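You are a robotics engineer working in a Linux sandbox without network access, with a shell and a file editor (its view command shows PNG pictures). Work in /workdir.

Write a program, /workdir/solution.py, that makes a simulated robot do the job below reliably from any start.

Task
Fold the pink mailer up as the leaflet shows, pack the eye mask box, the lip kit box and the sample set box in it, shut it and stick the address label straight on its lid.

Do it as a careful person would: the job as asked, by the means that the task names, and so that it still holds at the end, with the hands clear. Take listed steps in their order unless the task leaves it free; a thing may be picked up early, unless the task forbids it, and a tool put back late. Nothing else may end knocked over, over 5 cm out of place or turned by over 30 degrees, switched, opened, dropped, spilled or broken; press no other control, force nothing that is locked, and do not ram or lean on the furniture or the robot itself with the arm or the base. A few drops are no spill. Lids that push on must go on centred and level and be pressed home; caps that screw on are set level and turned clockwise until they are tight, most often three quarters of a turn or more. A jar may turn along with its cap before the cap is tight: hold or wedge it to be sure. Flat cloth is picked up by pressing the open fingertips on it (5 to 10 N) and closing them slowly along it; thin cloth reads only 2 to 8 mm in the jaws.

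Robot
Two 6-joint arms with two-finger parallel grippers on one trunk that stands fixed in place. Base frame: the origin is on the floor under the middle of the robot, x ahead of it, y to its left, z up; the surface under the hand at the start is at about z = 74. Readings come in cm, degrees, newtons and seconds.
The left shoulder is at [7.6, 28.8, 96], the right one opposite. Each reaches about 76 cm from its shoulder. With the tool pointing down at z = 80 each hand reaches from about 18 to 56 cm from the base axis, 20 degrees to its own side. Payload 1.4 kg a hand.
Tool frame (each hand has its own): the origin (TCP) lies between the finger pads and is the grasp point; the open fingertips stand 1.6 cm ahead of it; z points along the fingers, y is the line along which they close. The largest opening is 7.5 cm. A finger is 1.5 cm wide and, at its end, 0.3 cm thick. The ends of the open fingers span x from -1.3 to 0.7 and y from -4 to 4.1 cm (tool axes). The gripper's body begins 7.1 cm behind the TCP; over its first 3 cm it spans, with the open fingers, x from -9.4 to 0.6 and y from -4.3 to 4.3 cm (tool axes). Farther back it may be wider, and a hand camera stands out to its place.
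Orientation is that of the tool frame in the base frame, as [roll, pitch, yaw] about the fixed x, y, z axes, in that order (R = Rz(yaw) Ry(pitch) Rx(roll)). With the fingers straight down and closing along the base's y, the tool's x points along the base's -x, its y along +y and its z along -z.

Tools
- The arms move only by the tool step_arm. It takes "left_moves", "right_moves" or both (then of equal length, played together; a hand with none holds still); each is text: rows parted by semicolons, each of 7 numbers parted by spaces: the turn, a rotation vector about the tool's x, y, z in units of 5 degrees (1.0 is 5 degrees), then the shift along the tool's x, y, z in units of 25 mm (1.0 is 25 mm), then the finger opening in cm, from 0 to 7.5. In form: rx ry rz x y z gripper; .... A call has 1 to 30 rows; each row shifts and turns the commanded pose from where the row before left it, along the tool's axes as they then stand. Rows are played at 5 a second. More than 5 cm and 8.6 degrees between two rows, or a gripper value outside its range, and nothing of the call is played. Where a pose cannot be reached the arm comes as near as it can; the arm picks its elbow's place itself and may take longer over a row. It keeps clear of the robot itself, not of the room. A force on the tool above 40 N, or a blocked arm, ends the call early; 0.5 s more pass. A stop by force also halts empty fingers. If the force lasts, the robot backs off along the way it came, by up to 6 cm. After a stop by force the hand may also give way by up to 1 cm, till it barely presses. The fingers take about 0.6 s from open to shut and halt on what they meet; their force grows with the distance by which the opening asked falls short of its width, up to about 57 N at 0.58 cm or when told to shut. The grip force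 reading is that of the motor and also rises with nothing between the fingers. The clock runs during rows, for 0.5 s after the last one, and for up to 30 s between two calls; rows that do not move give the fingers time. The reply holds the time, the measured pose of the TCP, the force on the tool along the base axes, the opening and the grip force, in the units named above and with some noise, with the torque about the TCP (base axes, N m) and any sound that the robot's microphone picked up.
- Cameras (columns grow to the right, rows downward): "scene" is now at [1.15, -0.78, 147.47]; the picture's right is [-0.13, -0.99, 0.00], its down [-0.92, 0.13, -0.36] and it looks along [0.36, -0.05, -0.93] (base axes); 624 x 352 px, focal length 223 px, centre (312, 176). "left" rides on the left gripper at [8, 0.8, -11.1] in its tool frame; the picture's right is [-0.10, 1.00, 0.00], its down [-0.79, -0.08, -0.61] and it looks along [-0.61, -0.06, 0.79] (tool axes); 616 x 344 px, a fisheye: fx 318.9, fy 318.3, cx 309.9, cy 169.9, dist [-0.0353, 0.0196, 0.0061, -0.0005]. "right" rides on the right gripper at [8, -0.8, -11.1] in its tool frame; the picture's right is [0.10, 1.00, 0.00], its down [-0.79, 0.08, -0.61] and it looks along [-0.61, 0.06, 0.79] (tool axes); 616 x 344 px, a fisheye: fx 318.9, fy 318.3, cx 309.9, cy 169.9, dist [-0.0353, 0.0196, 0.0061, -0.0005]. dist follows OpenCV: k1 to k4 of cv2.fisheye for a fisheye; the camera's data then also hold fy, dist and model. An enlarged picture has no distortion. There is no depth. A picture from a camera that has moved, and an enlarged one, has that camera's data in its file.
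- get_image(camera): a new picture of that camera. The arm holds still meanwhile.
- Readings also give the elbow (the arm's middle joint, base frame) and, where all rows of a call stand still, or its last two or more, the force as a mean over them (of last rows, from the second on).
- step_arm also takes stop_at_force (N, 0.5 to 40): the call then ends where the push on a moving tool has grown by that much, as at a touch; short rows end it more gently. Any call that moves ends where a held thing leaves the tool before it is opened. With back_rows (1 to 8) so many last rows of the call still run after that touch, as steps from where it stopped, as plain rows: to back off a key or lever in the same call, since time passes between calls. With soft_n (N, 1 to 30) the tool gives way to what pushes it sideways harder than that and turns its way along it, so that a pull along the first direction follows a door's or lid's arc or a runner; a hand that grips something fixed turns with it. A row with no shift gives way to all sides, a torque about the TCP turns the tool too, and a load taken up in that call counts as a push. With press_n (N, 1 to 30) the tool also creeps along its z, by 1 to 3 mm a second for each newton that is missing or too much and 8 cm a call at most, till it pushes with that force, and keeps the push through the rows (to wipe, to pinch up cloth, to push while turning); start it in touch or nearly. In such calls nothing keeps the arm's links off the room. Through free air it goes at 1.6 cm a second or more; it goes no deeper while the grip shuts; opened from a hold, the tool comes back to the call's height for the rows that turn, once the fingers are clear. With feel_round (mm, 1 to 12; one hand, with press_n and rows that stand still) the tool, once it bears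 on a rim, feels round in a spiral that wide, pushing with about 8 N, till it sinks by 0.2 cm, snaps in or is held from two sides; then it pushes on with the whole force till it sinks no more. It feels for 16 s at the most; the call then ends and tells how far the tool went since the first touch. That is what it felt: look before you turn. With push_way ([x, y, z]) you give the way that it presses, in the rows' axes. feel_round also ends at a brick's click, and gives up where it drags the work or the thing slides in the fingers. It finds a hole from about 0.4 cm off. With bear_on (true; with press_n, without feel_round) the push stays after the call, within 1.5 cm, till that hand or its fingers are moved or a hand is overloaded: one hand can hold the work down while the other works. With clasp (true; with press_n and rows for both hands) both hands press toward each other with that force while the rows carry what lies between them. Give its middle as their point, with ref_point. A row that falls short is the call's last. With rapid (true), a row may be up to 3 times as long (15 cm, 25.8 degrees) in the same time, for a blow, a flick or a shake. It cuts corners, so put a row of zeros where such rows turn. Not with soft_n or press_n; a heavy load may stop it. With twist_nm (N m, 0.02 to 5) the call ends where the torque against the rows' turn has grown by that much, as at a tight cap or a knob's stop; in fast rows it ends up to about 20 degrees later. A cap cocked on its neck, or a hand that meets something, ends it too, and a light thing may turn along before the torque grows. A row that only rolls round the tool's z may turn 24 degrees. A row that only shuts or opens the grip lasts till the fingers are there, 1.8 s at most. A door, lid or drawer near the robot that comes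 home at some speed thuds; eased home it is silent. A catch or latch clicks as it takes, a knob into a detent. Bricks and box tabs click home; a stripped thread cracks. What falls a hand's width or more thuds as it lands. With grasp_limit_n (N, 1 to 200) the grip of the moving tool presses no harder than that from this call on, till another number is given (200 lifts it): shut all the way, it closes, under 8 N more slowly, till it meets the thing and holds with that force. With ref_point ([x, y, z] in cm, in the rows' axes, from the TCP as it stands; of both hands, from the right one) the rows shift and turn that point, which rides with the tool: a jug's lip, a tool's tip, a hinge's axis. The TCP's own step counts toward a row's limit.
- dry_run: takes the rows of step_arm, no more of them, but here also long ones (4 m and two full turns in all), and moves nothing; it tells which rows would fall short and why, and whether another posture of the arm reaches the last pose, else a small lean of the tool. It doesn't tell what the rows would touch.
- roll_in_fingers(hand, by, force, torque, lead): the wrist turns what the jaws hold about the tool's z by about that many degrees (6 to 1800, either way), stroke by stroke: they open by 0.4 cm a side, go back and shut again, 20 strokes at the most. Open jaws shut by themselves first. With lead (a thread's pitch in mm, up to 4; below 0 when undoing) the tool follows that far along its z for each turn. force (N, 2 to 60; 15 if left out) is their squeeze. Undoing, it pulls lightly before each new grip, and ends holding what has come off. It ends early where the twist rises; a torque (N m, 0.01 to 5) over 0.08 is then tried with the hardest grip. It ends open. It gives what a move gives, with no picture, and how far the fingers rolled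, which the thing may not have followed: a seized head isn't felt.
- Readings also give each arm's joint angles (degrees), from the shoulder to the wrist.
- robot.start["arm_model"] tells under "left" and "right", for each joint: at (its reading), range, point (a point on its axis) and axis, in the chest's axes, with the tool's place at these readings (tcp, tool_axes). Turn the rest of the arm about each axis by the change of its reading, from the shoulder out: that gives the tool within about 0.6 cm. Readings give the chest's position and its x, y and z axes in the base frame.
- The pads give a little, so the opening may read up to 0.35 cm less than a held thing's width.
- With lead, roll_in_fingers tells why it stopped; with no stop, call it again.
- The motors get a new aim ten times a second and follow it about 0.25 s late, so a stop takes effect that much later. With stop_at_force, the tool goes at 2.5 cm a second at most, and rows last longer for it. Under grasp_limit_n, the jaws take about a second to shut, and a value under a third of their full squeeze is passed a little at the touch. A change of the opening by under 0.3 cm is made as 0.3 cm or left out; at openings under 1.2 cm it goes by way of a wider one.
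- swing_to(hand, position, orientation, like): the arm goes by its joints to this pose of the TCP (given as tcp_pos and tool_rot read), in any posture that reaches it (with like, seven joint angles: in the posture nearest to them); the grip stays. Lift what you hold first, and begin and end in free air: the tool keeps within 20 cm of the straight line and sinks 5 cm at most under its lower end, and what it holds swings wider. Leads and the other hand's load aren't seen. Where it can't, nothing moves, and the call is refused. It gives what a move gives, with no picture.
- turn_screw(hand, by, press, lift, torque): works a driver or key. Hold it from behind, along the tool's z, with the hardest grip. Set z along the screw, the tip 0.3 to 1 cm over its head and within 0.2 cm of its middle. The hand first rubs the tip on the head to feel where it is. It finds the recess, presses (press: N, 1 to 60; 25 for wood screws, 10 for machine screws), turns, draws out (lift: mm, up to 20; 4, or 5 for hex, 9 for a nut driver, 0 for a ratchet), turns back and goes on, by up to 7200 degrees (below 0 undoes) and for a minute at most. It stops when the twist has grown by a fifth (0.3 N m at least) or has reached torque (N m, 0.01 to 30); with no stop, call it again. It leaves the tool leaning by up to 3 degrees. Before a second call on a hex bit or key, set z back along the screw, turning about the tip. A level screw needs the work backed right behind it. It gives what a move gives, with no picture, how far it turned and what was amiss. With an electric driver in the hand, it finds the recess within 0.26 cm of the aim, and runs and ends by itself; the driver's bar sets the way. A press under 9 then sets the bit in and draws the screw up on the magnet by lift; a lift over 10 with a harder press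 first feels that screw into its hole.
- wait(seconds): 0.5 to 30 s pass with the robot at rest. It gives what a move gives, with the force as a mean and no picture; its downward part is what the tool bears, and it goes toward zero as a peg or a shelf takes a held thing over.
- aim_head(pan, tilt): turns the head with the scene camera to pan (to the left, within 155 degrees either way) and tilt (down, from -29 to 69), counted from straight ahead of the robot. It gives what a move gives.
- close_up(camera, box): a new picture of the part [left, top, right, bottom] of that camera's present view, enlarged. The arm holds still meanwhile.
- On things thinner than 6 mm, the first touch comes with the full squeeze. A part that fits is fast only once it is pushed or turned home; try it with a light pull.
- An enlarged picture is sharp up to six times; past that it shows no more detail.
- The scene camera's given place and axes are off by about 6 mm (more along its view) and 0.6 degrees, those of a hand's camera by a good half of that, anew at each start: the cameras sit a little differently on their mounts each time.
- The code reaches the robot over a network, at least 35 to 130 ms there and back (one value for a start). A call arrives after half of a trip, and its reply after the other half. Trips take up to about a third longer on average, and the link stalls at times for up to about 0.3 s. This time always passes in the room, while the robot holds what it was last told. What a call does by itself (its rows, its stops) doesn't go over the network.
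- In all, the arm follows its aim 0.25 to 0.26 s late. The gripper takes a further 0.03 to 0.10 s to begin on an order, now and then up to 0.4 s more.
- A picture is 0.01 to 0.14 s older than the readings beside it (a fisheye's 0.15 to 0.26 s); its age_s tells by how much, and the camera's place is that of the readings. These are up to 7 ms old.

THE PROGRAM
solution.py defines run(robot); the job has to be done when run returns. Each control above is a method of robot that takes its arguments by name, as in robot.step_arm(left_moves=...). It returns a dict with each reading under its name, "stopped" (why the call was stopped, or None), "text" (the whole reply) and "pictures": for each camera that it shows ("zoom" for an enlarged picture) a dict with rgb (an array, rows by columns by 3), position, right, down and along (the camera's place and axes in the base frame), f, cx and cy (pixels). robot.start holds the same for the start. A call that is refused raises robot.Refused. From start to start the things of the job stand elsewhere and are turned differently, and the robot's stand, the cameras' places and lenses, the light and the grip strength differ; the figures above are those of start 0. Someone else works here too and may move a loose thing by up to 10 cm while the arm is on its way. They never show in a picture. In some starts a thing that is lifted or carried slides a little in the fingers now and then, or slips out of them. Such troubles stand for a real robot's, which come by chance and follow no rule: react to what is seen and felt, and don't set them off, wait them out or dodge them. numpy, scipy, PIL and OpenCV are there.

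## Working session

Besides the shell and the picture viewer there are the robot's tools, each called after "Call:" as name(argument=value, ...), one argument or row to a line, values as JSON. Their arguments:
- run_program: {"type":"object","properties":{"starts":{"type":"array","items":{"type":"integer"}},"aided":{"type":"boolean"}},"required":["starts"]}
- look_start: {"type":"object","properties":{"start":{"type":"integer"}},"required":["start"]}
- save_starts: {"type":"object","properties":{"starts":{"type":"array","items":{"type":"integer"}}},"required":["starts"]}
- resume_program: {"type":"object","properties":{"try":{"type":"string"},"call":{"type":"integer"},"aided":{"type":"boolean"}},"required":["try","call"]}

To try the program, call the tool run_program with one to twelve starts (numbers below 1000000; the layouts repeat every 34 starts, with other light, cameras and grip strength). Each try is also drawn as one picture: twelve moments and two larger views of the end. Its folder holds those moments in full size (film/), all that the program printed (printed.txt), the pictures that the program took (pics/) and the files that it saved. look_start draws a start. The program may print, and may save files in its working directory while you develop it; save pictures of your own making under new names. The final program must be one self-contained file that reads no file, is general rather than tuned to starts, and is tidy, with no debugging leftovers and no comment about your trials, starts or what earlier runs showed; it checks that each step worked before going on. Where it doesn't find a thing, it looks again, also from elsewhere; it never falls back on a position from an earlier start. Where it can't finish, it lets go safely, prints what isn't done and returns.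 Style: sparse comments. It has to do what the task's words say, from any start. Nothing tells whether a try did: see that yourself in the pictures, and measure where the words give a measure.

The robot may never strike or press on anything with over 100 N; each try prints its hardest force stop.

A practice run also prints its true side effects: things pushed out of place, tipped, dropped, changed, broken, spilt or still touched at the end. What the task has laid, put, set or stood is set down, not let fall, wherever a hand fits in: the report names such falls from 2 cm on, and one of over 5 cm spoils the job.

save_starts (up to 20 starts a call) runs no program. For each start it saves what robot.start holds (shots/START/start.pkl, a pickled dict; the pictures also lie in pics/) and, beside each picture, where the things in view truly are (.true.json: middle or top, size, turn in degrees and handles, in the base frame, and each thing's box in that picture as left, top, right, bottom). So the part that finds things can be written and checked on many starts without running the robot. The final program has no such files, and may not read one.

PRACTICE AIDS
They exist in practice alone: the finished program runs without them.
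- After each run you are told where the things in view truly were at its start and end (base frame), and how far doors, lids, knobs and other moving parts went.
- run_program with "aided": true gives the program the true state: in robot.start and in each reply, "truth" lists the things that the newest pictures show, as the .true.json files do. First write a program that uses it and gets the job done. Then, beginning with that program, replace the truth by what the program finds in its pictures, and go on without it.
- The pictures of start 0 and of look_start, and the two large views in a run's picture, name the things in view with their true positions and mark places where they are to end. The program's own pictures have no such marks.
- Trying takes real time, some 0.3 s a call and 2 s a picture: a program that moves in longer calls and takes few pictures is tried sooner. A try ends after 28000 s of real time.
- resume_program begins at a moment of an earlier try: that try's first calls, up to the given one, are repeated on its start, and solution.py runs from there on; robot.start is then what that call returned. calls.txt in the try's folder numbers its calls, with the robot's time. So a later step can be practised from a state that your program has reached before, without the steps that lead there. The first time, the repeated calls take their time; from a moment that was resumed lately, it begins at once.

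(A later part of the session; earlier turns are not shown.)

```bash
cd /workdir && cat src/e_gcartons.py src/e_hlabel.py src/e_iroom.py src/f_job.py src/g_ashove.py src/g_cartons.py
```

```text
class Carton(namedtuple("Carton", "name centre yaw")):
    """One of the boxes to pack; its yaw is that of its long side."""
    # size; colour as log red and log blue over green, beyond the table's; tolerance; least brightness
    KINDS = {"eye mask box": (V(9.2, 5.2, 1.6), V(-0.42, 0.01), V(0.25, 0.25), -0.9),
             "lip kit box": (V(8.2, 4.2, 1.7), V(0.9, 0.05), V(0.43, 0.3), -1.6),
             "sample set box": (V(7.0, 4.6, 1.7), V(0.065, -0.125), V(0.08, 0.07), -0.3)}

    @property
    def size(self):
        return self.KINDS[self.name][0]

    @property
    def block(self):
        return Block(self.centre, rz(self.yaw), self.size / 2)

    def points(self, shares):
        return self.centre + (np.asarray(shares) * self.size / 2) @ rz(self.yaw).T

    def rim(self):
        return self.points([(a, b, 0) for a in np.linspace(-1, 1, 7) for b in np.linspace(-1, 1, 5)])


def find_carton(view, name, base=TABLE, near=None, reach=14.0):
    """The carton standing at the level base and how well (up to 1) it matches the picture."""
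    size, colour, tolerance, darkest = Carton.KINDS[name]
    top = base + size[2]
    ranges = ((12, 76), (-64, 26)) if near is None else [(c - reach - 7, c + reach + 7) for c in near[:2]]
    plan = Plan(view, top, *ranges, 0.4)
    red, blue, light = table_colour(view)
    off = np.hypot((plan.red - red - colour[0]) / tolerance[0], (plan.blue - blue - colour[1]) / tolerance[1])
    like = np.clip(3 * (1 - off), -1, 1)
    like[plan.light - light < darkest] = -1
    like[~plan.seen | ((plan.light - light < -0.6) & (like < 0))] = 0
    like = like.astype(np.float32)
    grid = np.stack(np.meshgrid(*[np.arange(-7.2, 7.3, 0.4)] * 2), -1)
    best = (-np.inf,)
    for yaw in range(0, 180, 9):
        beyond = (np.abs(grid @ rz(yaw)[:2, :2]) - size[:2] / 2).max(-1)
        shape = (beyond < 0) / (beyond < 0).sum() - 0.5 * (np.abs(beyond - 1.6) < 0.5) / (np.abs(beyond - 1.6) < 0.5).sum()
        _, score, _, cell = cv2.minMaxLoc(cv2.matchTemplate(like, shape.astype(np.float32), cv2.TM_CCORR))
        best = max(best, (score, *(plan.xy(cell) + 7.2), yaw))
    close = np.linalg.norm(plan.points[..., :2] - best[1:3], axis=-1) < 8
    points, like = plan.points[close], like[close]
    # The sides show too: a ray meets the carton if it does so at any depth.
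    depths = points + (points - view.eye) * np.linspace(0, size[2], 4)[:, None, None] / (view.eye[2] - top)

    def outside(x):
        return (np.abs((depths[..., :2] - x[:2]) @ rz(10 * x[2])[:2, :2]) - size[:2] / 2).max(-1)

    start = V(*best[1:3], best[3] / 10)
    x = minimize(lambda x: like @ np.tanh(outside(x).min(0) / 0.35), start, method="Nelder-Mead",
                 options=dict(initial_simplex=start + np.r_[[np.zeros(3)], 0.6 * np.eye(3)], xatol=0.02, fatol=0.1)).x
    inside, around = like[outside(x)[0] < -0.2] > 0, like[np.abs(outside(x).min(0) - 1) < 0.5] > 0
    share = inside.sum() / max(len(inside), 1) - around.sum() / max(len(around), 1)
    return Carton(name, V(*x[:2], base + size[2] / 2), 10 * x[2]), share


class Label(namedtuple("Label", "centre R")):
    """The address label; its own y runs from the end that overhangs the feeder to the other."""
    HALF = V(3.5, 4.75)
    HEIGHT = 7.5

    def __call__(self, x, y, z=0.0):
        return self.centre + self.R @ V(x, y, z)

    def raised(self, angle, y):
        """With its near end turned up about the line across it at y."""
        R = self.R @ rx(-angle)
        return Label(self(0, y) - R @ V(0, y, 0), R)

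    @property
    def blocks(self):
        """The feeder and the label on it."""
        return [Block(self(0, 3.55, -self.HEIGHT / 2), self.R, V(6, 5.9, self.HEIGHT / 2)),
                Block(self.centre, self.R, V(*self.HALF, 0.1))]


def find_label(view):
    """Coarse pose of the white label on its dark feeder, and how well (up to 1) it matches."""
    plan = Plan(view, TABLE + Label.HEIGHT, (2, 72), (12, 78), 0.4)
    light = table_colour(view)[2]
    bright = cv2.morphologyEx(plan.light, cv2.MORPH_CLOSE, np.ones((3, 3), np.uint8))
    seen = plan.seen & ~view.hidden(plan.points)
    white = np.clip((bright - cv2.medianBlur(np.uint8(40 * bright), 51) / 40) / 0.15, 0.5, 1) * (seen & (bright > light - 0.3))
    white, dark = np.float32(white), np.float32(seen & (plan.light < light - 0.5))
    grid = np.stack(np.meshgrid(*[np.arange(-11.2, 11.3, 0.4)] * 2), -1)
    best = (-np.inf,)
    for yaw in range(-180, 180, 5):
        own = grid @ rz(yaw)[:2, :2]
        beyond = (np.abs(own) - Label.HALF).max(-1)
        parts = ((white, beyond < -0.3), (dark, (beyond > 0.4) & (np.abs(own - (0, 3.55)).max(-1) < 5.6)),
                 (seen - dark, (np.abs(own[..., 0]) > 6.6) & (np.abs(own[..., 0]) < 8) & (np.abs(own[..., 1] - 3.5) < 5)))
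        shares = [cv2.matchTemplate(image, (shape / shape.sum()).astype(np.float32), cv2.TM_CCORR) for image, shape in parts]
        _, score, _, cell = cv2.minMaxLoc(shares[0] * shares[1] * np.minimum(0.6 + shares[2], 1))
        best = max(best, (score, *(plan.xy(cell) + 11.2), yaw))
    return Label(V(*best[1:3], TABLE + Label.HEIGHT), rz(best[3])), best[0]


def fit_label(view, start, rise=0.05, reaches=(1.5, 1.0, 0.6, 0.3)):
    """Fit the label, within its plane, to its white outline: the label and the share of the outline found."""
    t = np.linspace(-0.9, 0.9, 16)
    own = np.vstack([np.c_[t, 0 * t + k, 0 * t, 0 * t + k] for k in (-1, 1)]
                    + [np.c_[0 * t + k, t, 0 * t + k, 0 * t] for k in (-1, 1)])
    rim, outward = np.c_[own[:, :2] * Label.HALF, 0 * own[:, 0]], np.c_[own[:, 2:], 0 * own[:, 0]]
    white = np.log(view.rgb.min(-1))
    label, x, info = start, np.zeros(4), np.diag(V(2, 2, rise, 8) ** -2.0)
    for reach in reaches:
        steps = np.arange(-reach - 0.3, reach + 0.31, 0.05)
        points = label.centre + (rim[:, None] + steps[:, None] * outward[:, None]) @ label.R.T
        line = view.sample(white, view.px(points))
        inside, outside, slope = line[:, :-12], line[:, 12:], line[:, 4:-8] - line[:, 8:-4]
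        edge = (inside > np.percentile(line[:, :4], 70) - 0.3) & (inside - outside > 0.12)
        score = np.where(edge, slope, 0) * np.exp(-0.5 * (steps[6:-6] / reach) ** 2)
        found = (score.max(1) > 0.04) & view.sees(points[:, -1])
        if found.sum() < 8:
            return start, 0.0
        offset = steps[6:-6][score.argmax(1)][found]
        sight = rim + (label.centre - view.eye) @ label.R
        J = np.c_[outward[:, :2], -(outward * sight).sum(1) / sight[:, 2], np.radians(np.cross(rim, outward)[:, 2])][found]
        step = np.zeros(4)
        for _ in range(6):
            weight = 100 / (1 + ((offset - J @ step) / (0.4 * reach)) ** 2) ** 2
            step = np.linalg.solve(J.T @ (J * weight[:, None]) + info, J.T @ (weight * offset) - info @ x)
        x += step
        label = Label(start(*x[:3]), start.R @ rz(x[3]))
    return label, (np.abs(offset - J @ step) < 0.2).mean() * found.mean()


def find_table(view):
    """The table top as a block, from the edges that run along and across it."""
    depth, width = 55.0, 119.0
    plan = Plan(view, TABLE, (22, 95), (-72, 88), 0.5)
    colour = np.stack([plan.light, 2 * plan.red, 2 * plan.blue], -1)

    def edges(strip, axis):
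        change = np.median(np.roll(strip, 1, axis) - np.roll(strip, -1, axis), 1 - axis)
        return np.minimum(np.linalg.norm(change, axis=-1), 0.15)[1:-1]

    xs, ys = plan.points[0, 1:-1, 0], plan.points[1:-1, 0, 1]
    across, right, left = edges(colour[70:170], 1), edges(colour[:, 16:86], 0), edges(colour[:, 6:46], 0)
    back = max(np.arange(60, 92, 0.5), key=lambda x: np.interp(x, xs, across) + 0.3 * np.interp(x - depth, xs, across, 0))
    side = max(np.arange(-70, -33, 0.5), key=lambda y: np.interp(y, ys, right) + np.interp(y + width, ys, left))
    return Block(V(back - depth / 2, side + width / 2, TABLE - 1), np.eye(3), V(depth / 2, width / 2, 1))


def find_leaflet(view, table):
    """The leaning leaflet as a block, and the share of its outline that shows brighter inside."""
    half = V(21, 14.85, 0.3)
    t = np.linspace(-0.9, 0.9, 12)
    own = np.vstack([np.c_[t, 0 * t + k, 0 * t, 0 * t + k] for k in (-1, 1)]
                    + [np.c_[0 * t + k, t, 0 * t + k, 0 * t] for k in (-1, 1)])
    corner = table.centre + table.half
    centres = corner + np.mgrid[-26:-3:0.7, -38:-12:0.7, 13.3:14].reshape(3, -1).T
    best = (-np.inf, None)
    for yaw in range(-110, -69, 2):
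        R = rz(yaw) @ rx(60)
        inner, outer = (view.sample(view.light, view.px(centres[:, None] + (own[:, :2] * half[:2] + k * own[:, 2:]) @ R.T[:2]))
                        for k in (-0.55, 0.55))
        score = np.clip((inner - outer) / 0.15, -0.3, 1).mean(1)
        best = max(best, (score.max(), Block(centres[score.argmax()], R, half)), key=lambda option: option[0])
    return best[::-1]


class Job:
    """The robot and what it knows of the things on the table."""

    def __init__(self, robot):
        self.rig = Rig(robot)
        self.rig.obstacles = self.obstacles
        self.left, self.right = self.rig.left, self.rig.right
        self.m = self.table = self.label = None
        self.wall, self.leaflet, self.cartons = [], [], {}
        self.shift, self.left_y = np.zeros(2), 0.0

    def fixtures(self):
        return self.wall + self.leaflet + (self.label.blocks if self.label else [])

    def things(self):
        return self.fixtures() + [carton.block for carton in self.cartons.values()]

    def obstacles(self):
        return self.things() + (self.m.blocks() if self.m else [])

    def arm(self, side):
        """The arm on that side of the mailer; +1 is its right."""
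        return self.right if side > 0 else self.left

    def place(self, x, y, yaw):
        """The mailer at a working place, shifted clear of the things around."""
        return Mailer.lying(*(self.shift + (x, y)), yaw, self.m.angles)

    def park(self, *arms):
        self.rig.move({arm: [arm.rest] for arm in arms})

    def spread_arms(self):
        self.rig.move({arm: [at(V(4, 58 * arm.side, 98), ori(95 * arm.side), 7.5).freely()] for arm in (self.left, self.right)})

    def views(self, centre, half):
        """Ever new views of a place: enlarged, past the spread arms, with the head turned, and from the hands."""
        rig = self.rig
        yield rig.scene_view(centre, half)
        self.spread_arms()
        yield rig.scene_view(centre, half)
        for pan in (25, -25, 0):
            rig.call("aim_head", pan=pan, tilt=62)
            yield rig.scene_view()
        arm = self.left if centre[1] > 0 else self.right
        for offset in ((0, 0), (-8, 12), (-8, -12)):
            spot = V(min(centre[0], 42), centre[1], TABLE + 26) + (*offset, 0)
            pose = at(spot, ori(bearing(spot - arm.points[0]), 20), 7.5)
            if arm.rate([pose], self.obstacles()) > 2:
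                rig.go(arm, pose.freely(), pose)
                yield rig.hand_view(arm)

    def find(self, name, finder, centre, half, enough=0.6):
        for view in self.views(centre, half):
            thing, score = finder(view)
            print("   find", name, round(score, 2))  #D
            if score > enough:
                return thing
        raise Failed(f"the {name} was not found")

    def look(self, free=None, arm=None, shift=1.0, spin=3.0, lift=0.0, half=32):
        """Fit the mailer and its free creases {name: spread} to new pictures; returns how far it has strayed."""
        known = self.m
        views = [self.rig.scene_view(known(0, 3, 4), half)] + ([self.rig.hand_view(arm)] if arm else [])
        fit = fit_mailer(views, known, shift, spin, free, lift=lift)
        if fit.share < 0.45:
            views[0] = self.rig.scene_view(known(0, 3, 4), 45)
            other = fit_mailer(views, search_mailer(views[0], known), 1.5, 4.0, free, lift=lift)
            fit = other if other.count > 1.25 * fit.count else fit
        self.m = fit.mailer
        seen(self, views, fit, known, free)  #D
        return np.linalg.norm(self.m.centre - known.centre) + abs(wrap(self.m.yaw - known.yaw)) / 6


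def map_room(job, view):
    job.table = table = find_table(view)
    job.wall = [Block(table.centre + V(table.half[0] + 5, 0, 30), np.eye(3), V(5, 100, 40))]
    leaflet, share = find_leaflet(view, table)
    if share > 0.5:
        foot = Block(leaflet.centre - 13.3 * Z + 2 * unit(leaflet.R[:, 1] * (1, 1, 0)), rz(bearing(leaflet.R[:, 0])), V(21, 9.7, 0.5))
        job.leaflet = [leaflet, foot]


def calibration_views(job, arm):
    """Pictures of the flat blank from several postures of the arm."""
    m, views = job.m, []
    spots = sorted((m(u, v) for u, v in ((0, 0), (0, 6), (0, 12), (0, 18), (10, 0), (-10, 0))),
                   key=lambda p: np.linalg.norm(p[:2] - (45, 0)))
    for heading, tilt, roll, height in ((15, 10, 0, 15), (75, 12, 0, 10), (45, 30, 55, 9)):
        R = ori(-arm.side * heading, tilt, -arm.side * roll)
        sight = R @ unit(V(-7.4, 0, 12.7))
        poses = (at(p + sight * height / sight[2], R, 7.5) for p in spots)
        pose = next((pose for pose in poses if arm.rate([pose], job.things(), arm.other.aim) > 0.5), None)
        if pose:
            job.rig.go(arm, pose.freely(), pose)
            views.append(job.rig.hand_view(arm))
    job.park(arm)
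    return views


def survey(job):
    """Find everything on the table and calibrate the arms and the cameras against the flat blank."""
    rig = job.rig
    job.spread_arms()
    rig.call("aim_head", pan=0, tilt=62)
    whole = rig.scene_view()
    map_room(job, whole)
    job.label = job.find("address label", find_label, V(38, 42, TABLE + Label.HEIGHT), 34)
    for name in Carton.KINDS:
        locate_carton(job, name)
    job.m = job.find("mailer", find_blank, V(40, 5, TABLE), 60)
    for _ in range(3):
        job.look(shift=1.5, spin=4.0, half=42)
        views = [rig.scene_view(), rig.scene_view(job.m(0, 7), 42)]
        priors = {None: (np.zeros(6), np.diag(rig.HEAD_SPREAD ** -2.0))}
        for arm in (job.right, job.left):
            own = calibration_views(job, arm)
            priors[arm] = calibrate_camera(arm, own)
            views += own
        # All pictures must show the blank at one place.
        if job.look(half=42) < 0.6:
            fit = fit_mailer(views, job.m, priors=priors)
            print("   calibrated", round(fit.share, 2), len(views), job.left.error[:6], job.right.error[:6])  #D
            if fit.share > 0.4:
                job.m = fit.mailer
                whole.place()
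                map_room(job, whole)
                return
        rig.head_error, job.left.error, job.right.error = np.zeros(6), *np.zeros((2, len(Arm.SPREAD)))
        job.spread_arms()
    raise Failed("the cameras do not agree on the mailer's place")


def apart(thing, other, spread=14.0):
    """How far apart two places of a thing are, counting its turn at the distance spread from its centre."""
    swing = np.radians(np.linalg.norm(rotvec(thing.R @ other.R.T)))
    return np.hypot(np.linalg.norm(thing.centre - other.centre), spread * swing)


def on_table(job, point, margin):
    return (np.abs(point - job.table.centre) < job.table.half - margin)[:2].all()


def finger_way(arm, points, blocks):
    """Poses of the closed fingertips along the points, or None where the arm cannot go there."""
    for tilt in (16, 26, 4):
        way = [at(p, ori(bearing(p - arm.points[0]), tilt), 0) for p in points]
        if arm.rate([way[0].moved(3 * Z), *way, way[-1].moved(3 * Z)], blocks, floor=1.0) > 1.0:
            return way
    return None


def shove(job, thing, goal, contacts, rim, spread, blocks):
    """One push with a fingertip that brings a thing nearer to the goal; returns the place it should then have.

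    contacts are points on its sides with their outward normals; spread is the mean lever of its friction.
    """
    start, options = Block(thing.centre, thing.R, None), []
    margin = min(1.5, distance(blocks, rim).min() - 0.2)
    for point, normal in contacts:
        spin = np.cross(normal, point - start.centre) / spread ** 2
        step = 2 / np.linalg.norm(np.cross(spin, point - start.centre) - normal)
        place, Q, tips = start, np.eye(3), [point + 2.2 * normal, point + 0.4 * normal]
        while len(tips) < 14 and distance(blocks, np.array(tips)).min() > 1.5:
            place = Block(place.centre - step * Q @ normal, turn(np.degrees(step * spin)) @ place.R, None)
            Q = place.R @ start.R.T
            tips = tips + [place.centre + Q @ (tips[1] - start.centre)]
            if distance(blocks, place.centre + (rim - start.centre) @ Q.T).min() < margin:
                break
            if on_table(job, place.centre, 8) and all(on_table(job, p, 1.5) for p in tips):
                options.append((apart(place, goal, spread), tips, place))
    for cost, tips, place in sorted(options, key=lambda option: option[0]):
        if cost > apart(start, goal, spread) - 0.4:
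            break
        for arm in sorted((job.left, job.right), key=lambda arm: -arm.side * tips[-1][1]):
            way = finger_way(arm, tips[::-1], blocks)
            if way:
                way, press = way[::-1], -4 * Z * (tips[0][2] < TABLE + 0.5)
                print("   shove", arm.name, tips[0], tips[-1], place.centre, round(bearing(place.R[:, 0])))  #D
                job.rig.go(arm, way[0].moved(4 * Z).freely(), way[0].moved(Z))
                job.rig.go(arm, *[pose.pushing(press) for pose in way], speed=1.2)
                job.rig.go(arm, way[-1].moved(0.5 * (way[-2].p - way[-1].p) + Z), way[-2].moved(5 * Z), arm.rest)
                return place
    return None


def locate_carton(job, name):
    job.cartons[name] = job.find(name, lambda view: find_carton(view, name), V(44, -27, TABLE), 48, 0.7)


def carton_way(job, carton, goal, vias=(), cant=np.eye(3)):
    """Poses from over a carton, by its grasp and the via points, to its goal; None where the arm cannot do it."""
    arm, opening = job.right, min(carton.size[1] + 2.2, 7.5)
    blocks = job.wall + job.m.blocks("lid", "tuck", "wingR", "outerR", "front")
    start, end = (c.points((0, 0, -1)) + 0.35 * Z for c in (carton, goal))
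    stops = [start + 2.8 * Z, *(vias or [end + 2.8 * Z])]
    best = (0.0, None)
    for along, lean in [(along, lean) for along in (0, -2, 2) for lean in (15, 25, 5, 35, -8, 42, -20)]:
        def grasp(point, heading, grip=0, cant=np.eye(3)):
            return at(point + along * rz(heading)[:, 0], cant @ ori(heading, lean), grip)

        for heading in carton.yaw + V(0, 180):
            first = grasp(start, heading, opening)
            begin = [first.back(4.5).moved(1.5 * Z), first]
            if arm.rate(begin) < 0:
                continue
            for change in wrap(goal.yaw - heading, 180) + V(0, 180, -180):
                way = begin + [grasp(stops[0] + t * (stops[1] - stops[0]), heading + t * change) for t in np.linspace(0, 1, 6)]
                way += [grasp(point, heading + change, 0, cant) for point in (*stops[2:], end)]
                room = min(arm.rate(way, blocks), 2.0) - abs(change) / 600 - abs(along) / 5
                best = max(best, (room + 0.7 if room > -0.5 and arm.rate(way) > 0.3 else 0, way), key=lambda option: option[0])
        if best[0] > 2.2:
            break
    return best[1]


def rake_carton(job, carton):
    """Pull a carton that lies too far out nearer, with the fingertips behind it or as far over it as they reach."""
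    arm = job.right
    out = unit(np.r_[(carton.centre - arm.points[0])[:2], 0])
    behind = carton.points((0, 0, -1)) + (((carton.rim() - carton.centre) @ out).max() + 2.3) * out + 0.4 * Z
    for short in range(8):
        pose = at(behind - short * out, ori(bearing(out), 42), 3.5)
        if arm.rate([pose.moved(3.5 * Z), pose], job.wall) > 0:
            job.rig.go(arm, pose.moved(3.5 * Z).freely(), pose, pose.moved(-9 * out), pose.moved(-8 * out + 6 * Z), speed=1.5)
            return


def move_carton(job, name, goal, *route):
    """Set a carton down at its goal; False if it has to be looked for again."""
    rig, arm, carton = job.rig, job.right, job.cartons[name]
    for _ in range(3):
        way = carton_way(job, carton, goal, *route)
        if not way:
            print("   RAKE", carton)  #D
            rake_carton(job, carton)
            return False
        rig.go(arm, way[0].freely(), way[0], way[0])
        found, share = find_carton(rig.hand_view(arm), name, TABLE, carton.centre)
        print("   carton", carton.centre, round(carton.yaw), found.centre, round(found.yaw), round(share, 2))  #D
        if share < 0.5:
            return False
        moved = np.linalg.norm(found.centre - carton.centre) > 2 or abs(wrap(found.yaw - carton.yaw, 180)) > 12
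        job.cartons[name] = carton = found
        if not moved:
            break
    way = carton_way(job, carton, goal, *route)
    if moved or not way:
        return False

    def held():
        print("   held", arm.opening, carton.size[1], rig.reply["right_gripper_force"])  #D
        return abs(arm.opening - carton.size[1] + 0.1) < 0.6

    rig.go(arm, way[1].moved(2.8 * Z), way[1], speed=1.5)
    rig.go(arm, *[way[1].opened(0)] * 6, grasp_limit_n=12)
    for part in (way[2:-1], [way[-1].moved(0.5 * Z)]):
        if not held():
            rig.grip(arm, way[0].grip)
            rig.go(arm, arm.goal.moved(3 * Z))
            return False
        rig.go(arm, *part, speed=2)
    rest, free = way[-1].moved(-0.15 * Z), carton.size[1] + 1.6
    rig.go(arm, rest, speed=0.4)
    rig.go(arm, *[rest.opened(free)] * 3, way[-2].opened(free).back(0 if route else 3), grasp_limit_n=200)
    job.cartons[name], share = find_carton(rig.hand_view(arm), name, goal.centre[2] - goal.size[2] / 2, goal.centre, 5)
    print("   set down", job.cartons[name].centre - goal.centre, round(wrap(job.cartons[name].yaw - goal.yaw, 180)), round(share, 2))  #D
    return share > 0.45


def parking_place(job, carton, limit):
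    """A free spot on the table to the right of the limit, or None."""
    low = job.table.centre - job.table.half
    others = [other.block for other in job.cartons.values() if other.name != carton.name] + job.m.blocks()
    for y in np.arange(limit - carton.size[1] / 2 - 1, low[1] + 3.5, -1.5):
        for x in np.arange(max(low[0] + 6, 28), 57):
            spot = Carton(carton.name, V(x, y, TABLE + carton.size[2] / 2), 0.0)
            if distance(others, spot.rim()).min() > 2.5 and np.hypot(x - 6, y + 30) < 52:
                return spot
    return None


def clear_cartons(job):
    """Put the cartons that lie where the blank will be folded aside."""
    limit = min(job.left_y - 25, job.shift[1] - (29 if abs(wrap(job.m.yaw + 100)) < 50 else 33))
    for name in sorted(job.cartons, key=lambda name: job.cartons[name].centre[1]):
        for _ in range(4):
            carton = job.cartons[name]
            spot = carton.rim()[:, 1].max() > limit + 0.5 and parking_place(job, carton, limit)
            if not spot or move_carton(job, name, spot):
                break
            job.park(job.right)
            locate_carton(job, name)


def pack(job):
    """Stack the cartons in the middle of the mailer, the largest first."""
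    level = TABLE + CARD
    for name, (size, *_) in Carton.KINDS.items():
        for _ in range(5):
            job.park(job.right)
            job.look(dict(lid=2, wingL=4, wingR=6, tuck=2))
            locate_carton(job, name)
            m = job.m
            goal = Carton(name, V(*m(0, 0.3)[:2], level + size[2] / 2 + 0.3), m.yaw)
            if move_carton(job, name, goal, [m(23, -2, 3.5), m(18, -1, 9), m(0, -0.2, 9)], turn(6 * m.R[:, 0])):
                break
        else:
            raise Failed(f"the {name} could not be packed")
        del job.cartons[name]
        level += size[2]
```

```bash
cd /workdir && cat src/h_walls.py src/i_sides.py src/y_run.py; cat dev/dbg.py dev/mk.sh
```

```text
def ear_pose(m, angle, lean, grip=0, radius=2.4, height=2.9, slope=None, finger=0):
    """Fingers pointing at the back right ear's crease along the slope, their tips where it would be at that angle."""
    R, (c, s) = m.bent(earBR=angle if slope is None else slope).frame("earBR"), cs(lean)
    point = m.bent(earBR=angle).on("earBR", 8.98 + radius, 5.9 + height)
    return at(point, tool(R @ V(-c, -s, 0), R[:, 2]), grip, finger)


def scoop_pose(m, lean, angle, radius, slope=82):
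    return ear_pose(m, angle, lean, 4, radius, slope=slope, finger=-1)


def handle_pose(m, angle, wall, grip=0):
    return ear_pose(m.bent(back=wall), angle, 34, grip, height=3.6)


def side_tool(m, side, tilt, lean):
    """Fingers closing across a side wall, pointing inward by the tilt and towards the lid by the lean."""
    (c, s), (cl, sl) = cs(tilt), cs(lean)
    return tool(m.R @ V(-side * s * cl, sl, -c * cl), m.R @ V(-c, 0, side * s))


def front_pose(m, angle, grip, off=0.0):
    """The left hand's pinch of the front wall from above."""
    m = m.bent(front=angle)
    R, (c, s) = m.frame("front"), cs(32)
    return at(m.on("front", -4.5, -9.7, CARD / 2 + off), tool(R @ V(s, c, 0), R[:, 2]), grip)


def choose_places(job):
    """Shift the working places so that the blank and the left hand stay clear of the feeder, leaflet and wall."""
    blocks, blank = job.fixtures(), job.m

    def blank_room(shift):
        job.shift = shift
        rims = np.vstack([job.place(36, 1, -113).rim(), job.place(39, 1, -96).bent(back=60).rim()])
        return min(distance(blocks, rims).min(), 2.5) + shift @ (0.5, 0.15)

    def hand_room(y):
        m = Mailer.lying(39, y, -88, blank.angles).bent(back=88)
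        poses = flap_approach(m, -1) + back_ear_way(m, -1)[:6]
        return min(min(job.left.clearance(job.left.joints_for(pose)[0], blocks, 0) for pose in poses), 2.0) + 0.1 * min(y + 4, 0)

    job.shift = max((V(x, y) for x in (0, -1, -2) for y in range(0, -9, -1)), key=blank_room)
    job.left_y = max(range(-4, -17, -2), key=hand_room)
    print("   places", job.shift, job.left_y)  #D


def drag_places(m, goal):
    return [m.towards(goal, share) for share in np.linspace(0, 1, 2 + int(apart(m, goal) / 3))]


def plan_scoop(job, goal):
    """The right hand's lean and the left hand's hold for taking the blank to the goal by its ear, or None."""
    m, things, arm = job.m, job.things(), job.right
    places = drag_places(m, goal)
    room = [distance(things, place.rim()).min() for place in places]
    if min(room) < min(1.0, room[0], room[-1]) - 0.3 or not on_table(job, m(16, 8.8), 1):
        return None
    for lean in (0, -8, 8, -15):
        poses = [scoop_pose(m, lean, *p) for p in ((0, 7), (56, 5.4), (3, 7, 48), (42, 2.4, 45))]
        way = [poses[0].moved(6 * Z), *poses, *[ear_pose(place, 45, lean) for place in places]]
        if arm.rate(way, things, floor=1.0) < 1.0:
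            continue
        joints = [arm.joints_for(pose)[0] for pose in poses]
        for point in (m(u, v, CARD) for u, v in ((-4, 5), (-7, 5), (-4, 8.8), (-11, 3))):
            for tilt, swing in ((12, 8), (12, -30), (20, 0), (3, 0)):
                hold = at(point, ori(bearing(point - job.left.points[0]) + swing, tilt), 7)
                if all(job.left.rate([hold, hold.moved(8 * Z)], things, q, 1.5) > 1.5 for q in joints):
                    return lean, hold
    return None


def shove_blank(job):
    m, goal = job.m, job.place(36, -2, -100)
    edges = ((19, 5.5, Y), (19, -5.5, -Y), (22.4, 3, X), (22.4, -3, X), (7.7, 26, X), (13.5, 19.3, X), (3.5, 29.3, Y),
             (4, -12.1, -Y), (10, -11.9, -Y), (14.4, -8.5, X), (14.4, 8.5, X))
    contacts = [(m(k * u, v), m.R @ (normal * (k, 1, 1))) for u, v, normal in edges for k in (-1, 1)]
    place = shove(job, m, goal, contacts, m.rim(), 14.5, job.things())
    if not place:
        raise Failed("the blank cannot be brought within reach")
    job.m = m.placed(place.centre, place.R)
    job.look(shift=2, spin=8, half=42)


def scoop(job, lean, hold):
    """Lift the back right ear off the table and pinch it, while the left hand holds the blank; False if that missed."""
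    rig, arm, left, planned = job.rig, job.right, job.left, job.m
    over = scoop_pose(planned, lean, 0, 7)
    rig.go(left, hold.moved(8 * Z).freely(), hold.moved(3 * Z))
    rig.go(arm, over.moved(6 * Z).freely(), over.moved(3 * Z), over.moved(3 * Z))
    if job.look(dict(earBR=2 + planned["earBR"] / 2), arm) > 2.5:
        return False
    m, hold = job.m, hold.carried(planned, job.m)
    inward = -m.R[:, 0]

    def tip(*place):
        return scoop_pose(m, lean, *place)

    rig.move({left: [hold.moved(Z), hold, hold.pushing(-16 * Z)], arm: [tip(0, 7).moved(1.3 * Z)]}, speed=0.7)
    if m["earBR"] < 14:
        down, edge = tip(-0.5, 6.44), tip(-0.5, 5.44)
        rig.go(arm, down, down.pushing(-1.5 * Z), edge.pushing(-Z), edge.pushing(6 * inward - Z), speed=0.7)
        rig.go(arm, *[tip(a, 5.44).pushing(6 * (cs(a / 2)[0] * inward - cs(a / 2)[1] * Z)) for a in range(4, 57, 4)])
        peek(job, arm, "lifted")  #D
        rig.go(arm, tip(45, 6.2), tip(25, 8, 65), speed=2)
    rig.go(arm, tip(3, 7, 48), speed=2)
    rig.go(arm, tip(4, 4.5, 48), tip(15, 3.2, 48), tip(42, 2.4, 45), speed=1)
    rig.go(arm, *[ear_pose(m, 45, lean, grip, finger=-1) for grip in (3, 2, 1)], *[ear_pose(m, 45, lean)] * 3)
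    rig.go(left, hold.moved(Z), hold.moved(8 * Z), left.rest)
    job.m = m.bent(earBR=42)
    print("   scooped", lean, arm.opening)  #D
    return arm.opening > PINCHED


def release(job, *arms, opening=3.0, back=8.0):
    """Open the fingers where they are and draw them back."""
    poses = {arm: arm.pose.opened(max(opening, arm.opening)) for arm in arms}
    job.rig.move({arm: [pose] * 3 + [pose.back(back)] for arm, pose in poses.items()}, grasp_limit_n=200)


def fetch_blank(job):
    """Bring the flat blank to the working place; ends with its back right ear in the right hand."""
    rig, arm, goal = job.rig, job.right, job.place(36, 1, -113).bent(earBR=42)
    job.park(job.left, arm)
    job.look(half=42)
    for _ in range(5):
        for _ in range(12):
            plan = plan_scoop(job, goal)
            if plan:
                break
            shove_blank(job)
        if plan and scoop(job, *plan):
            lean = plan[0]
            rig.go(arm, *[ear_pose(m.bent(back=6), 45, lean) for m in drag_places(job.m, goal)], ear_pose(goal, 42, lean), speed=2)
            job.m = goal
            if arm.opening > PINCHED and job.look() < 3:
                m = job.m
                rig.go(arm, *[ear_pose(m, 42, lean, 1.5)] * 2, handle_pose(m, 42, 0, 1.5), *[handle_pose(m, 42, 0)] * 4)
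                if arm.opening > PINCHED:
                    return
        release(job, arm, back=4)
        job.park(job.left, arm)
        job.m = job.m.bent(earBR=min(job.m["earBR"], 12))
        job.look(dict(earBR=8), half=42)
    raise Failed("the blank could not be picked up")


def crease_back_wall(job):
    """Fold the back wall well over by its ear and keep it there, so that it will stand by itself."""
    rig, arm = job.rig, job.right
    first, last = job.m, job.place(38, 0, -80)

    def sweep(wall):
        m = first.towards(last, np.clip((wall - 20) / 70, 0, 1))
        return handle_pose(m, np.interp(wall, (0, 60, 90, 115), (42, 22, 10, 0)), wall)

    rig.go(arm, *map(sweep, range(10, 141, 10)), sweep(145))
    see(job, "over")  #D
    rig.call("wait", seconds=25)
    rig.go(arm, *map(sweep, range(140, 79, -10)))
    job.m = last.bent(back=80, earBR=14)
    print("   creased", arm.opening)  #D
    if arm.opening < PINCHED:
        raise Failed("the ear slipped from the fingers")


def raise_front_wall(job):
    """Lean the back wall back till the floor tips up, take the front wall and set the floor down again."""
    rig, left, right = job.rig, job.left, job.right
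    first, last = job.m, job.place(39, 1, -102)
    rig.go(right, *[handle_pose(first.towards(last, t), 14 + 10 * t, 80 - 40 * t) for t in np.linspace(0, 1, 6)], speed=2, spin=4)
    job.m = last.placed(last.centre, turn(-26 * last.R[:, 0]) @ last.R).bent(back=66, earBR=24)
    job.look(dict(back=6, lid=3, front=2, wingR=8), lift=1.2)
    tipped = job.m
    wide = front_pose(tipped, 30, 7, -1.5)
    rig.go(left, wide.back(6).moved(6 * Z).freely(), wide.back(6), wide, speed=2)
    rig.go(left, *[front_pose(tipped, 30, *p) for p in ((5, -1), (3, -0.5), (1, 0), (0, 0), (0, 0), (0, 0))])
    print("   front", left.opening)  #D
    if left.opening < PINCHED:
        raise Failed("the front wall was missed")
    flat, shares = job.place(39, 1, -96), np.linspace(0, 1, 8)
    rig.move({left: [front_pose(tipped.towards(flat, t), 30 + 62 * t, 0) for t in shares],
              right: [handle_pose(last.towards(flat, t), 24, 40 + 50 * t, 1.5) for t in shares]}, together=True)
    job.m = flat.bent(front=88, back=75, earBR=15)
    release(job, right, back=6)
    job.park(right)
    see(job, "lowered")  #D
    rig.go(left, left.goal.pushing(-6 * Z), speed=1)
    rig.go(left, left.pose.opened(0), *[left.pose.opened(1.5)] * 3)
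    job.m = job.m.bent(front=80)
    job.look(dict(front=4, back=8, lid=1, earBR=10, wingR=8))
    m = job.m = job.m.bent(front=90)
    rig.go(left, front_pose(m, 85, 1.5), *[front_pose(m, 91, 0)] * 4, front_pose(m, 91, 0).pushing(-3 * Z))
    print("   front again", left.opening)  #D
    if left.opening < PINCHED:
        raise Failed("the front wall slipped from the fingers")


def back_ear_way(m, side):
    """Poses in which a fingertip pushes a back ear right round; low down where the wall is loose, or it would open."""
    name, loose, outward = "earB" + "LR"[side > 0], m["back"] < 82, side * m.R[:, 0]
    m = m.bent(back=min(m["back"], 72)) if loose else m
    way = [at(m.bent(**{name: a}).on(name, side * 12.4, 7.3 if loose else 8.3, -0.35),
              side_tool(m, side, 45, np.interp(a, (0, 130), (0, 42))), 0) for a in (-20, *range(0, 166 if loose else 196, 15))]
    return [way[0].moved(5 * outward + 5 * Z).freely(), way[0].moved(3 * outward), *way]


def front_ear_way(m, side):
    def tip(angle):
        c, s = cs(angle)
        height, tilt, lean = (3.8, 20, np.interp(angle, (0, 120), (10, 0))) if side > 0 else (4.6, 35, 16)
        return at(m(side * (9 + 3.6 * c + 0.4 * s), -5.9 + 3.6 * s - 0.6 * c, height), side_tool(m, side, tilt, lean), 0)

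    return [tip(-30).moved(8 * Z).freely(), tip(-30).moved(3 * Z), *map(tip, range(-30, 181, 15))]


def push_ear(job, side, way, seconds):
    rig, arm = job.rig, job.arm(side)
    rig.go(arm, *way[:3])
    rig.go(arm, *way[3:], speed=2)
    see(job, "ear", (4 * side, 0, 3), 20)  #D
    rig.call("wait", seconds=seconds)
    rig.go(arm, *way[:6:-1], way[7].moved(5 * side * job.m.R[:, 0] + 7 * Z))


def fold_ears(job, side):
    back, front = "earB" + "LR"[side > 0], "earF" + "LR"[side > 0]
    for seconds in (1, 12, 20):
        if job.m[back] < 76:
            loose = job.m["back"] < 82
            push_ear(job, side, back_ear_way(job.m, side), seconds + 9 * loose)
            job.m = job.m.bent(back=64 if loose else job.m["back"], **{back: 90})
        if job.m[front] < 76:
            push_ear(job, side, front_ear_way(job.m, side), seconds)
            job.m = job.m.bent(**{front: 88})
        job.park(job.arm(side))
        job.look({"front": 2, "back": 5, "lid": 1, "wingR": 5, back: 8, front: 8}, half=26)
        if min(job.m[back], job.m[front]) >= 76:
            return


def clamp_walls(job):
    """With the left hand on the front wall, pinch both right ears together and work the back wall upright."""
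    rig, arm, m = job.rig, job.right, job.m

    def ear(wall, grip):
        return at(m.bent(back=wall, earBR=90).on("earBR", 12.18, 9.1), side_tool(m, 1, 0, 35 + 0.4 * (wall - 90)), grip)

    if m["back"] < 73:
        rig.go(arm, ear(m["back"], 4).back(7).freely(), ear(m["back"], 4))
        rig.go(arm, *[ear(m["back"], 0)] * 4, *[ear(wall, 0) for wall in (*np.linspace(m["back"], 94, 5), 94)])
        see(job, "pulled", (4, 0, 3), 20)  #D
        rig.go(arm, ear(84, 0), ear(84, 3), ear(84, 3), ear(84, 3).back(7))
        job.m = m.bent(back=77)
        job.look(dict(front=2, back=5, earBR=6, earFR=6))
        m = job.m

    def both(height, grip):
        return at(m(8.9, 1.0, height), side_tool(m, 1, 0, 31), grip)

    rig.go(arm, both(2, 4).back(9).freely(), both(2, 4))
    rig.go(arm, both(2, 1.5), *[both(2, 0)] * 5, grasp_limit_n=4)
    print("   both ears", arm.opening)  #D
    height, step = 2.0, 1.0
    for _ in range(8):
        height -= step
        rig.go(arm, *[both(height, 0)] * 2, speed=0.5)
        job.look(dict(back=6, lid=0.5), shift=0.3, spin=1)
        if job.m["back"] > 86:
            break
        step = np.clip((88 - job.m["back"]) / 12, 0.2, 0.6)
    rig.go(arm, *[arm.goal] * 5, grasp_limit_n=200)
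    print("   clamped", arm.opening)  #D
    release(job, job.left, opening=2)
    job.park(job.left)
    job.m = job.m.bent(front=89, earBR=88, earFR=88)
    job.look(dict(front=2, back=2, lid=1))


def carry_box(job, arm, x, y, yaw, free=None):
    """Carry the mailer by the pinch that the arm has on it, and press it on the table."""
    m, pose = job.m, arm.pose.opened(0)
    goal = Mailer.lying(x, y, yaw, m.angles)
    there = pose.carried(m, goal)
    job.rig.go(arm, pose.moved(1.5 * Z), there.moved(1.5 * Z), there.pushing(-5 * Z), speed=1.5)
    job.m = goal
    job.look(free or dict(front=2, back=2, lid=1))


def flap_pose(m, side, u, z, grip, tilt, lean):
    """The inner fingertip at that place in the middle of a side flap."""
    return at(m(side * u, -0.3, z), side_tool(m, side, tilt, lean), grip, side)


def flap_approach(m, side):
    under = flap_pose(m, side, 19.5, 1.8, 0, 52, 10)
    return [under.moved(4.3 * side * m.R[:, 0] + height * Z) for height in (8, 1.5)] + [under]


def side_pose(m, side, grip, tilt=0, height=1.5):
    """A pinch of the folded side wall from above."""
    return at(m(side * 8.95, -0.3, height), side_tool(m, side, tilt, 25), grip)


def roll_side(job, side):
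    """Roll a side flap over the ears and squeeze it till its tabs click into the floor."""
    rig, m, arm, end = job.rig, job.m, job.arm(side), "LR"[side > 0]
    holder, hold = arm.other, arm.other.goal
    above, *under = flap_approach(m, side)

    def poses(*places):
        return [flap_pose(m, side, *place) for place in places]

    rig.move({holder: [hold.moved(4 * Z)], arm: [above.freely()]}, speed=1.5)
    rig.go(arm, *under)
    rig.move({holder: [hold], arm: poses((18.5, 4.5, 0, 52, 12))}, speed=1.0, together=True)
    see(job, "under")  #D
    over = poses((16.5, 8, 0, 52, 14), (13.5, 10.2, 1, 52, 16), (10.2, 11, 4, 52, 18), (7.8, 10.4, 6.5, 54, 20),
                 (6.5, 8.8, 7, 56, 20), (6.5, 7.2, 6.6, 58, 20), (6.9, 6, 6, 60, 20))
    rig.go(arm, *over[:-1], over[-1].pushing(-5 * Z), speed=1.5)
    peek(job, arm, "pressed")  #D
    clicks = rig.clicks
    for pose in poses((5.6, 5.2, 6, 40, 22), (5, 3.8, 5.6, 20, 24), (5.6, 2.4, 4.4, 5, 25), (6.6, 1.7, 3.2, 0, 25), (7.9, 1.6, 1.6, 0, 25)):
        rig.go(arm, pose, speed=1.0, spin=5)
    peek(job, arm, "low")  #D
    job.m = m.bent(**{"outer" + end: 90, "top" + end: 85, "inner" + end: 95})
    for _ in range(4):
        rig.go(arm, *[side_pose(m, side, 0)] * 3, side_pose(m, side, 0, -11).pushing(-8 * Z), spin=3, grasp_limit_n=200)
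        peek(job, arm, "tilt")  #D
        rig.go(arm, side_pose(m, side, 1.5, -11), side_pose(m, side, 2.2, -11), side_pose(m, side, 2.2))
        peek(job, arm, "open")  #D
        if rig.clicks > clicks:
            return
    raise Failed("a side wall did not click home")


def left_side(job):
    carry_box(job, job.right, 39, job.left_y, -88)
    fold_ears(job, -1)
    roll_side(job, -1)


def right_side(job):
    rig, m = job.rig, job.m
    rig.go(job.left, side_pose(m, -1, 3, height=2.5), *[side_pose(m, -1, 0, height=2.5)] * 3, speed=2)
    print("   left wall", job.left.opening)  #D
    release(job, job.right, back=9)
    job.park(job.right)
    job.look(dict(front=2, back=2, lid=1))
    carry_box(job, job.left, 39, 3, -92)
    roll_side(job, 1)
    release(job, job.left, job.right, back=9)
    job.park(job.left, job.right)
    job.look(dict(front=1, back=1, lid=2, wingL=4, wingR=6, tuck=2, outerL=5, outerR=5))


def right_ears(job):
    fold_ears(job, 1)


STEPS = [survey, choose_places, clear_cartons, fetch_blank, crease_back_wall, raise_front_wall, right_ears, clamp_walls, left_side, right_side, pack]


import pickle, json, time, traceback
np.set_printoptions(suppress=True,linewidth=200,precision=2)
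TRUE={"front wall":"front","back wall":"back","lid":"lid","tuck flap":"tuck"}
for s_,k_ in (("left","L"),("right","R")):
    for a_,b_ in (("outer wall","outer"),("wall top","top"),("inner wall","inner"),("front ear","earF"),("back ear","earB"),("lid wing","wing")): TRUE[s_+" "+a_]=b_+k_
def things(r):
    t=r.get("truth") or []
    return t.get("things",[]) if isinstance(t,dict) else t
def truth(r):
    out={}
    for t in things(r):
        if "now" in t and t["name"][12:] in TRUE: out[TRUE[t["name"][12:]]]=t["now"]
        if t["name"]=="pink mailer": out["M"]=(t["centre"],t["yaw"],t["tilt"])
    if "M" in out:
        c,yaw=V(*out["M"][0]),out["M"][1]
        for t in things(r):
            n=TRUE.get(t["name"][12:],""); w={"B":"back","F":"front"}.get(n[3:4])
            if n[:3]=="ear" and w not in out and out.get(n,0)>80 and "centre" in t:
                p=(V(*t["centre"])-c)@rz(yaw); out[w+"~"]=round(bearing((abs(p[1])-5.9,p[2]))-40.6)
    return out
def draw(view,m,color=(0,255,0),im=None):
    if im is None: im=np.ascontiguousarray(view.pic["rgb"][:,:,::-1]).copy()
    for i,n in enumerate(NAMES):
        poly=np.array(PANELS[n][3]); pts=np.concatenate([np.linspace(a,b,8) for a,b in zip(poly,np.roll(poly,-1,0))])
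        P=np.c_[pts,np.full(len(pts),0.15)]@m.Rs[i].T+m.ts[i]
        if ((P-view.eye)@view.axes[2]).min()<0.5: continue
        cv2.polylines(im,[np.round(view.px(P)*8).astype(np.int32)],True,color,1,cv2.LINE_AA,3)
    return im
class Fake:
    def __init__(s,start): s.start=start
def dump(obj,path,robot):
    class P(pickle.Pickler):
        def persistent_id(s,o):
            if o is robot: return "robot"
            if isinstance(o,type) and globals().get(o.__name__) is o: return o.__name__
    P(open(path,"wb")).dump(obj)
def load(path,robot):
    class U(pickle.Unpickler):
        def persistent_load(s,n): return robot if n=="robot" else globals()[n]
    return U(open(path,"rb")).load()
def save(job,name):
    r=job.rig; reply=r.reply; r.reply=dict(reply); dump((job,NCALL[0]),name+".pkl",r.robot); r.reply=reply
    print("SAVED",name,"call",NCALL[0],"t",r.reply.get("time_s"))
def restore(robot,path):
    job,NCALL[0]=load(path,robot); return job
NCALL=[0]; LAST={}
_call=Rig.call
STD=("time_s","left_","right_","left joints","right joints","chest","head pan")
def _logged(self,name,**a):
    NCALL[0]+=1; r=_call(self,name,**a)
    if name in("get_image","close_up"):
        if (a.get("camera")=="scene") or not LAST: LAST.clear()
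        LAST.update(truth(r))
    else:
        LAST.clear()
        for l in r["text"].split("\n"):
            if l and not l.startswith(STD+("stops so far",)): print("   NOTE",NCALL[0],l[:260])
    return r
Rig.call=_logged
def tell(job,arm,tag="",finger=0):
    g=arm.goal; off=TIP+finger*g.grip/2*Y
    print(f"   {tag} [{NCALL[0]}] {arm.name} tip",job.m.local(arm.tip(finger)),"goal",job.m.local(g.p+g.R@off),"F",arm.force@job.m.R,"open",arm.opening)
def brief(t): return " ".join(f"{k}={x}" for k,x in sorted(t.items()) if k=="M" or abs(x)>2).replace(", ",",").replace(".0 "," ")
def see(job,tag="",uvz=(0,5,3),half=32):
    v=job.rig.scene_view(job.m(*uvz),half); print("   SEE",NCALL[0],tag,brief(truth(job.rig.reply))); return v
def peek(job,arm,tag=""):
    v=job.rig.hand_view(arm); print("   PEEK",NCALL[0],tag,brief(truth(job.rig.reply))); return v
def seen(job,views,fit,known,free):
    m=fit.mailer; t=dict(LAST); M=t.pop("M",None); free=free or {}
    err=f"err {m.t[:2]-M[0][:2]} {wrap(m.yaw-M[1]):.0f} z{M[0][2]-74.1:.1f} tilt{M[2]}" if M else ""
    print(f"   LOOK {NCALL[0]} ({m.t[0]:.1f},{m.t[1]:.1f},{m.yaw:.0f}) moved {(m.t-known.t)[:2].round(1)} {wrap(m.yaw-known.yaw):.0f} share {fit.share:.2f}/{fit.count}",err,
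          " ".join(f"{k}={m[k]:.0f}/{t[k]:.0f}" if k in t else f"{k}={m[k]:.0f}" for k in free),"|",brief({k:x for k,x in t.items() if k not in free and abs(x-m.angles.get(k,0))>4}))
    cv2.imwrite(f"fit{NCALL[0]:03d}.jpg",np.hstack([cv2.resize(draw(v,m),(624,352)) for v in views]))
def ltruth(job): return [(t["centre"],t["yaw"],t["tilt"]) for t in things(job.rig.reply) if t["name"]=="address label"]
def drive(robot,first=None,last=None,path=None):
    job=restore(robot,path) if path else Job(robot); names=[s.__name__ for s in STEPS]
    for step in STEPS[names.index(first) if first else 0:names.index(last)+1 if last else None]:
        print("STEP",step.__name__)
        try: step(job)
        except Exception as e:
            print("FAILED",step.__name__,repr(e),"call",NCALL[0],[f"{f.name}:{f.lineno}" for f in traceback.extract_tb(e.__traceback__)][-4:]); save(job,"failed")
            try: see(job,"failed")
            except Exception: pass
            return job
        save(job,step.__name__)
    return job
#!/bin/bash
# usage: mk.sh [last step]            whole run up to that step
#        mk.sh last first RUNDIR      resume: starts at step 'first' from the checkpoint before it
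cd /workdir; cat src/[a-y]_*.py dev/dbg.py > solution.py
python - "$@" <<'P'
import sys,re
a=sys.argv[1:]; src=open('solution.py').read(); exec(src)
names=[s.__name__ for s in STEPS]; last=a[0] if a and a[0]!='-' else None
if len(a)>1:
    path=f"/workdir/runs/{a[2]}/{names[names.index(a[1])-1]}.pkl"; n=load(path,None)[1]; print("resume",a[2],"call",n)
    body=f"drive(robot,{a[1]!r},{last!r},{path!r})"
else: body=f"drive(robot,None,{last!r})"
open('solution.py','a').write(f"def run(robot):\n    {body}\n")
P
```

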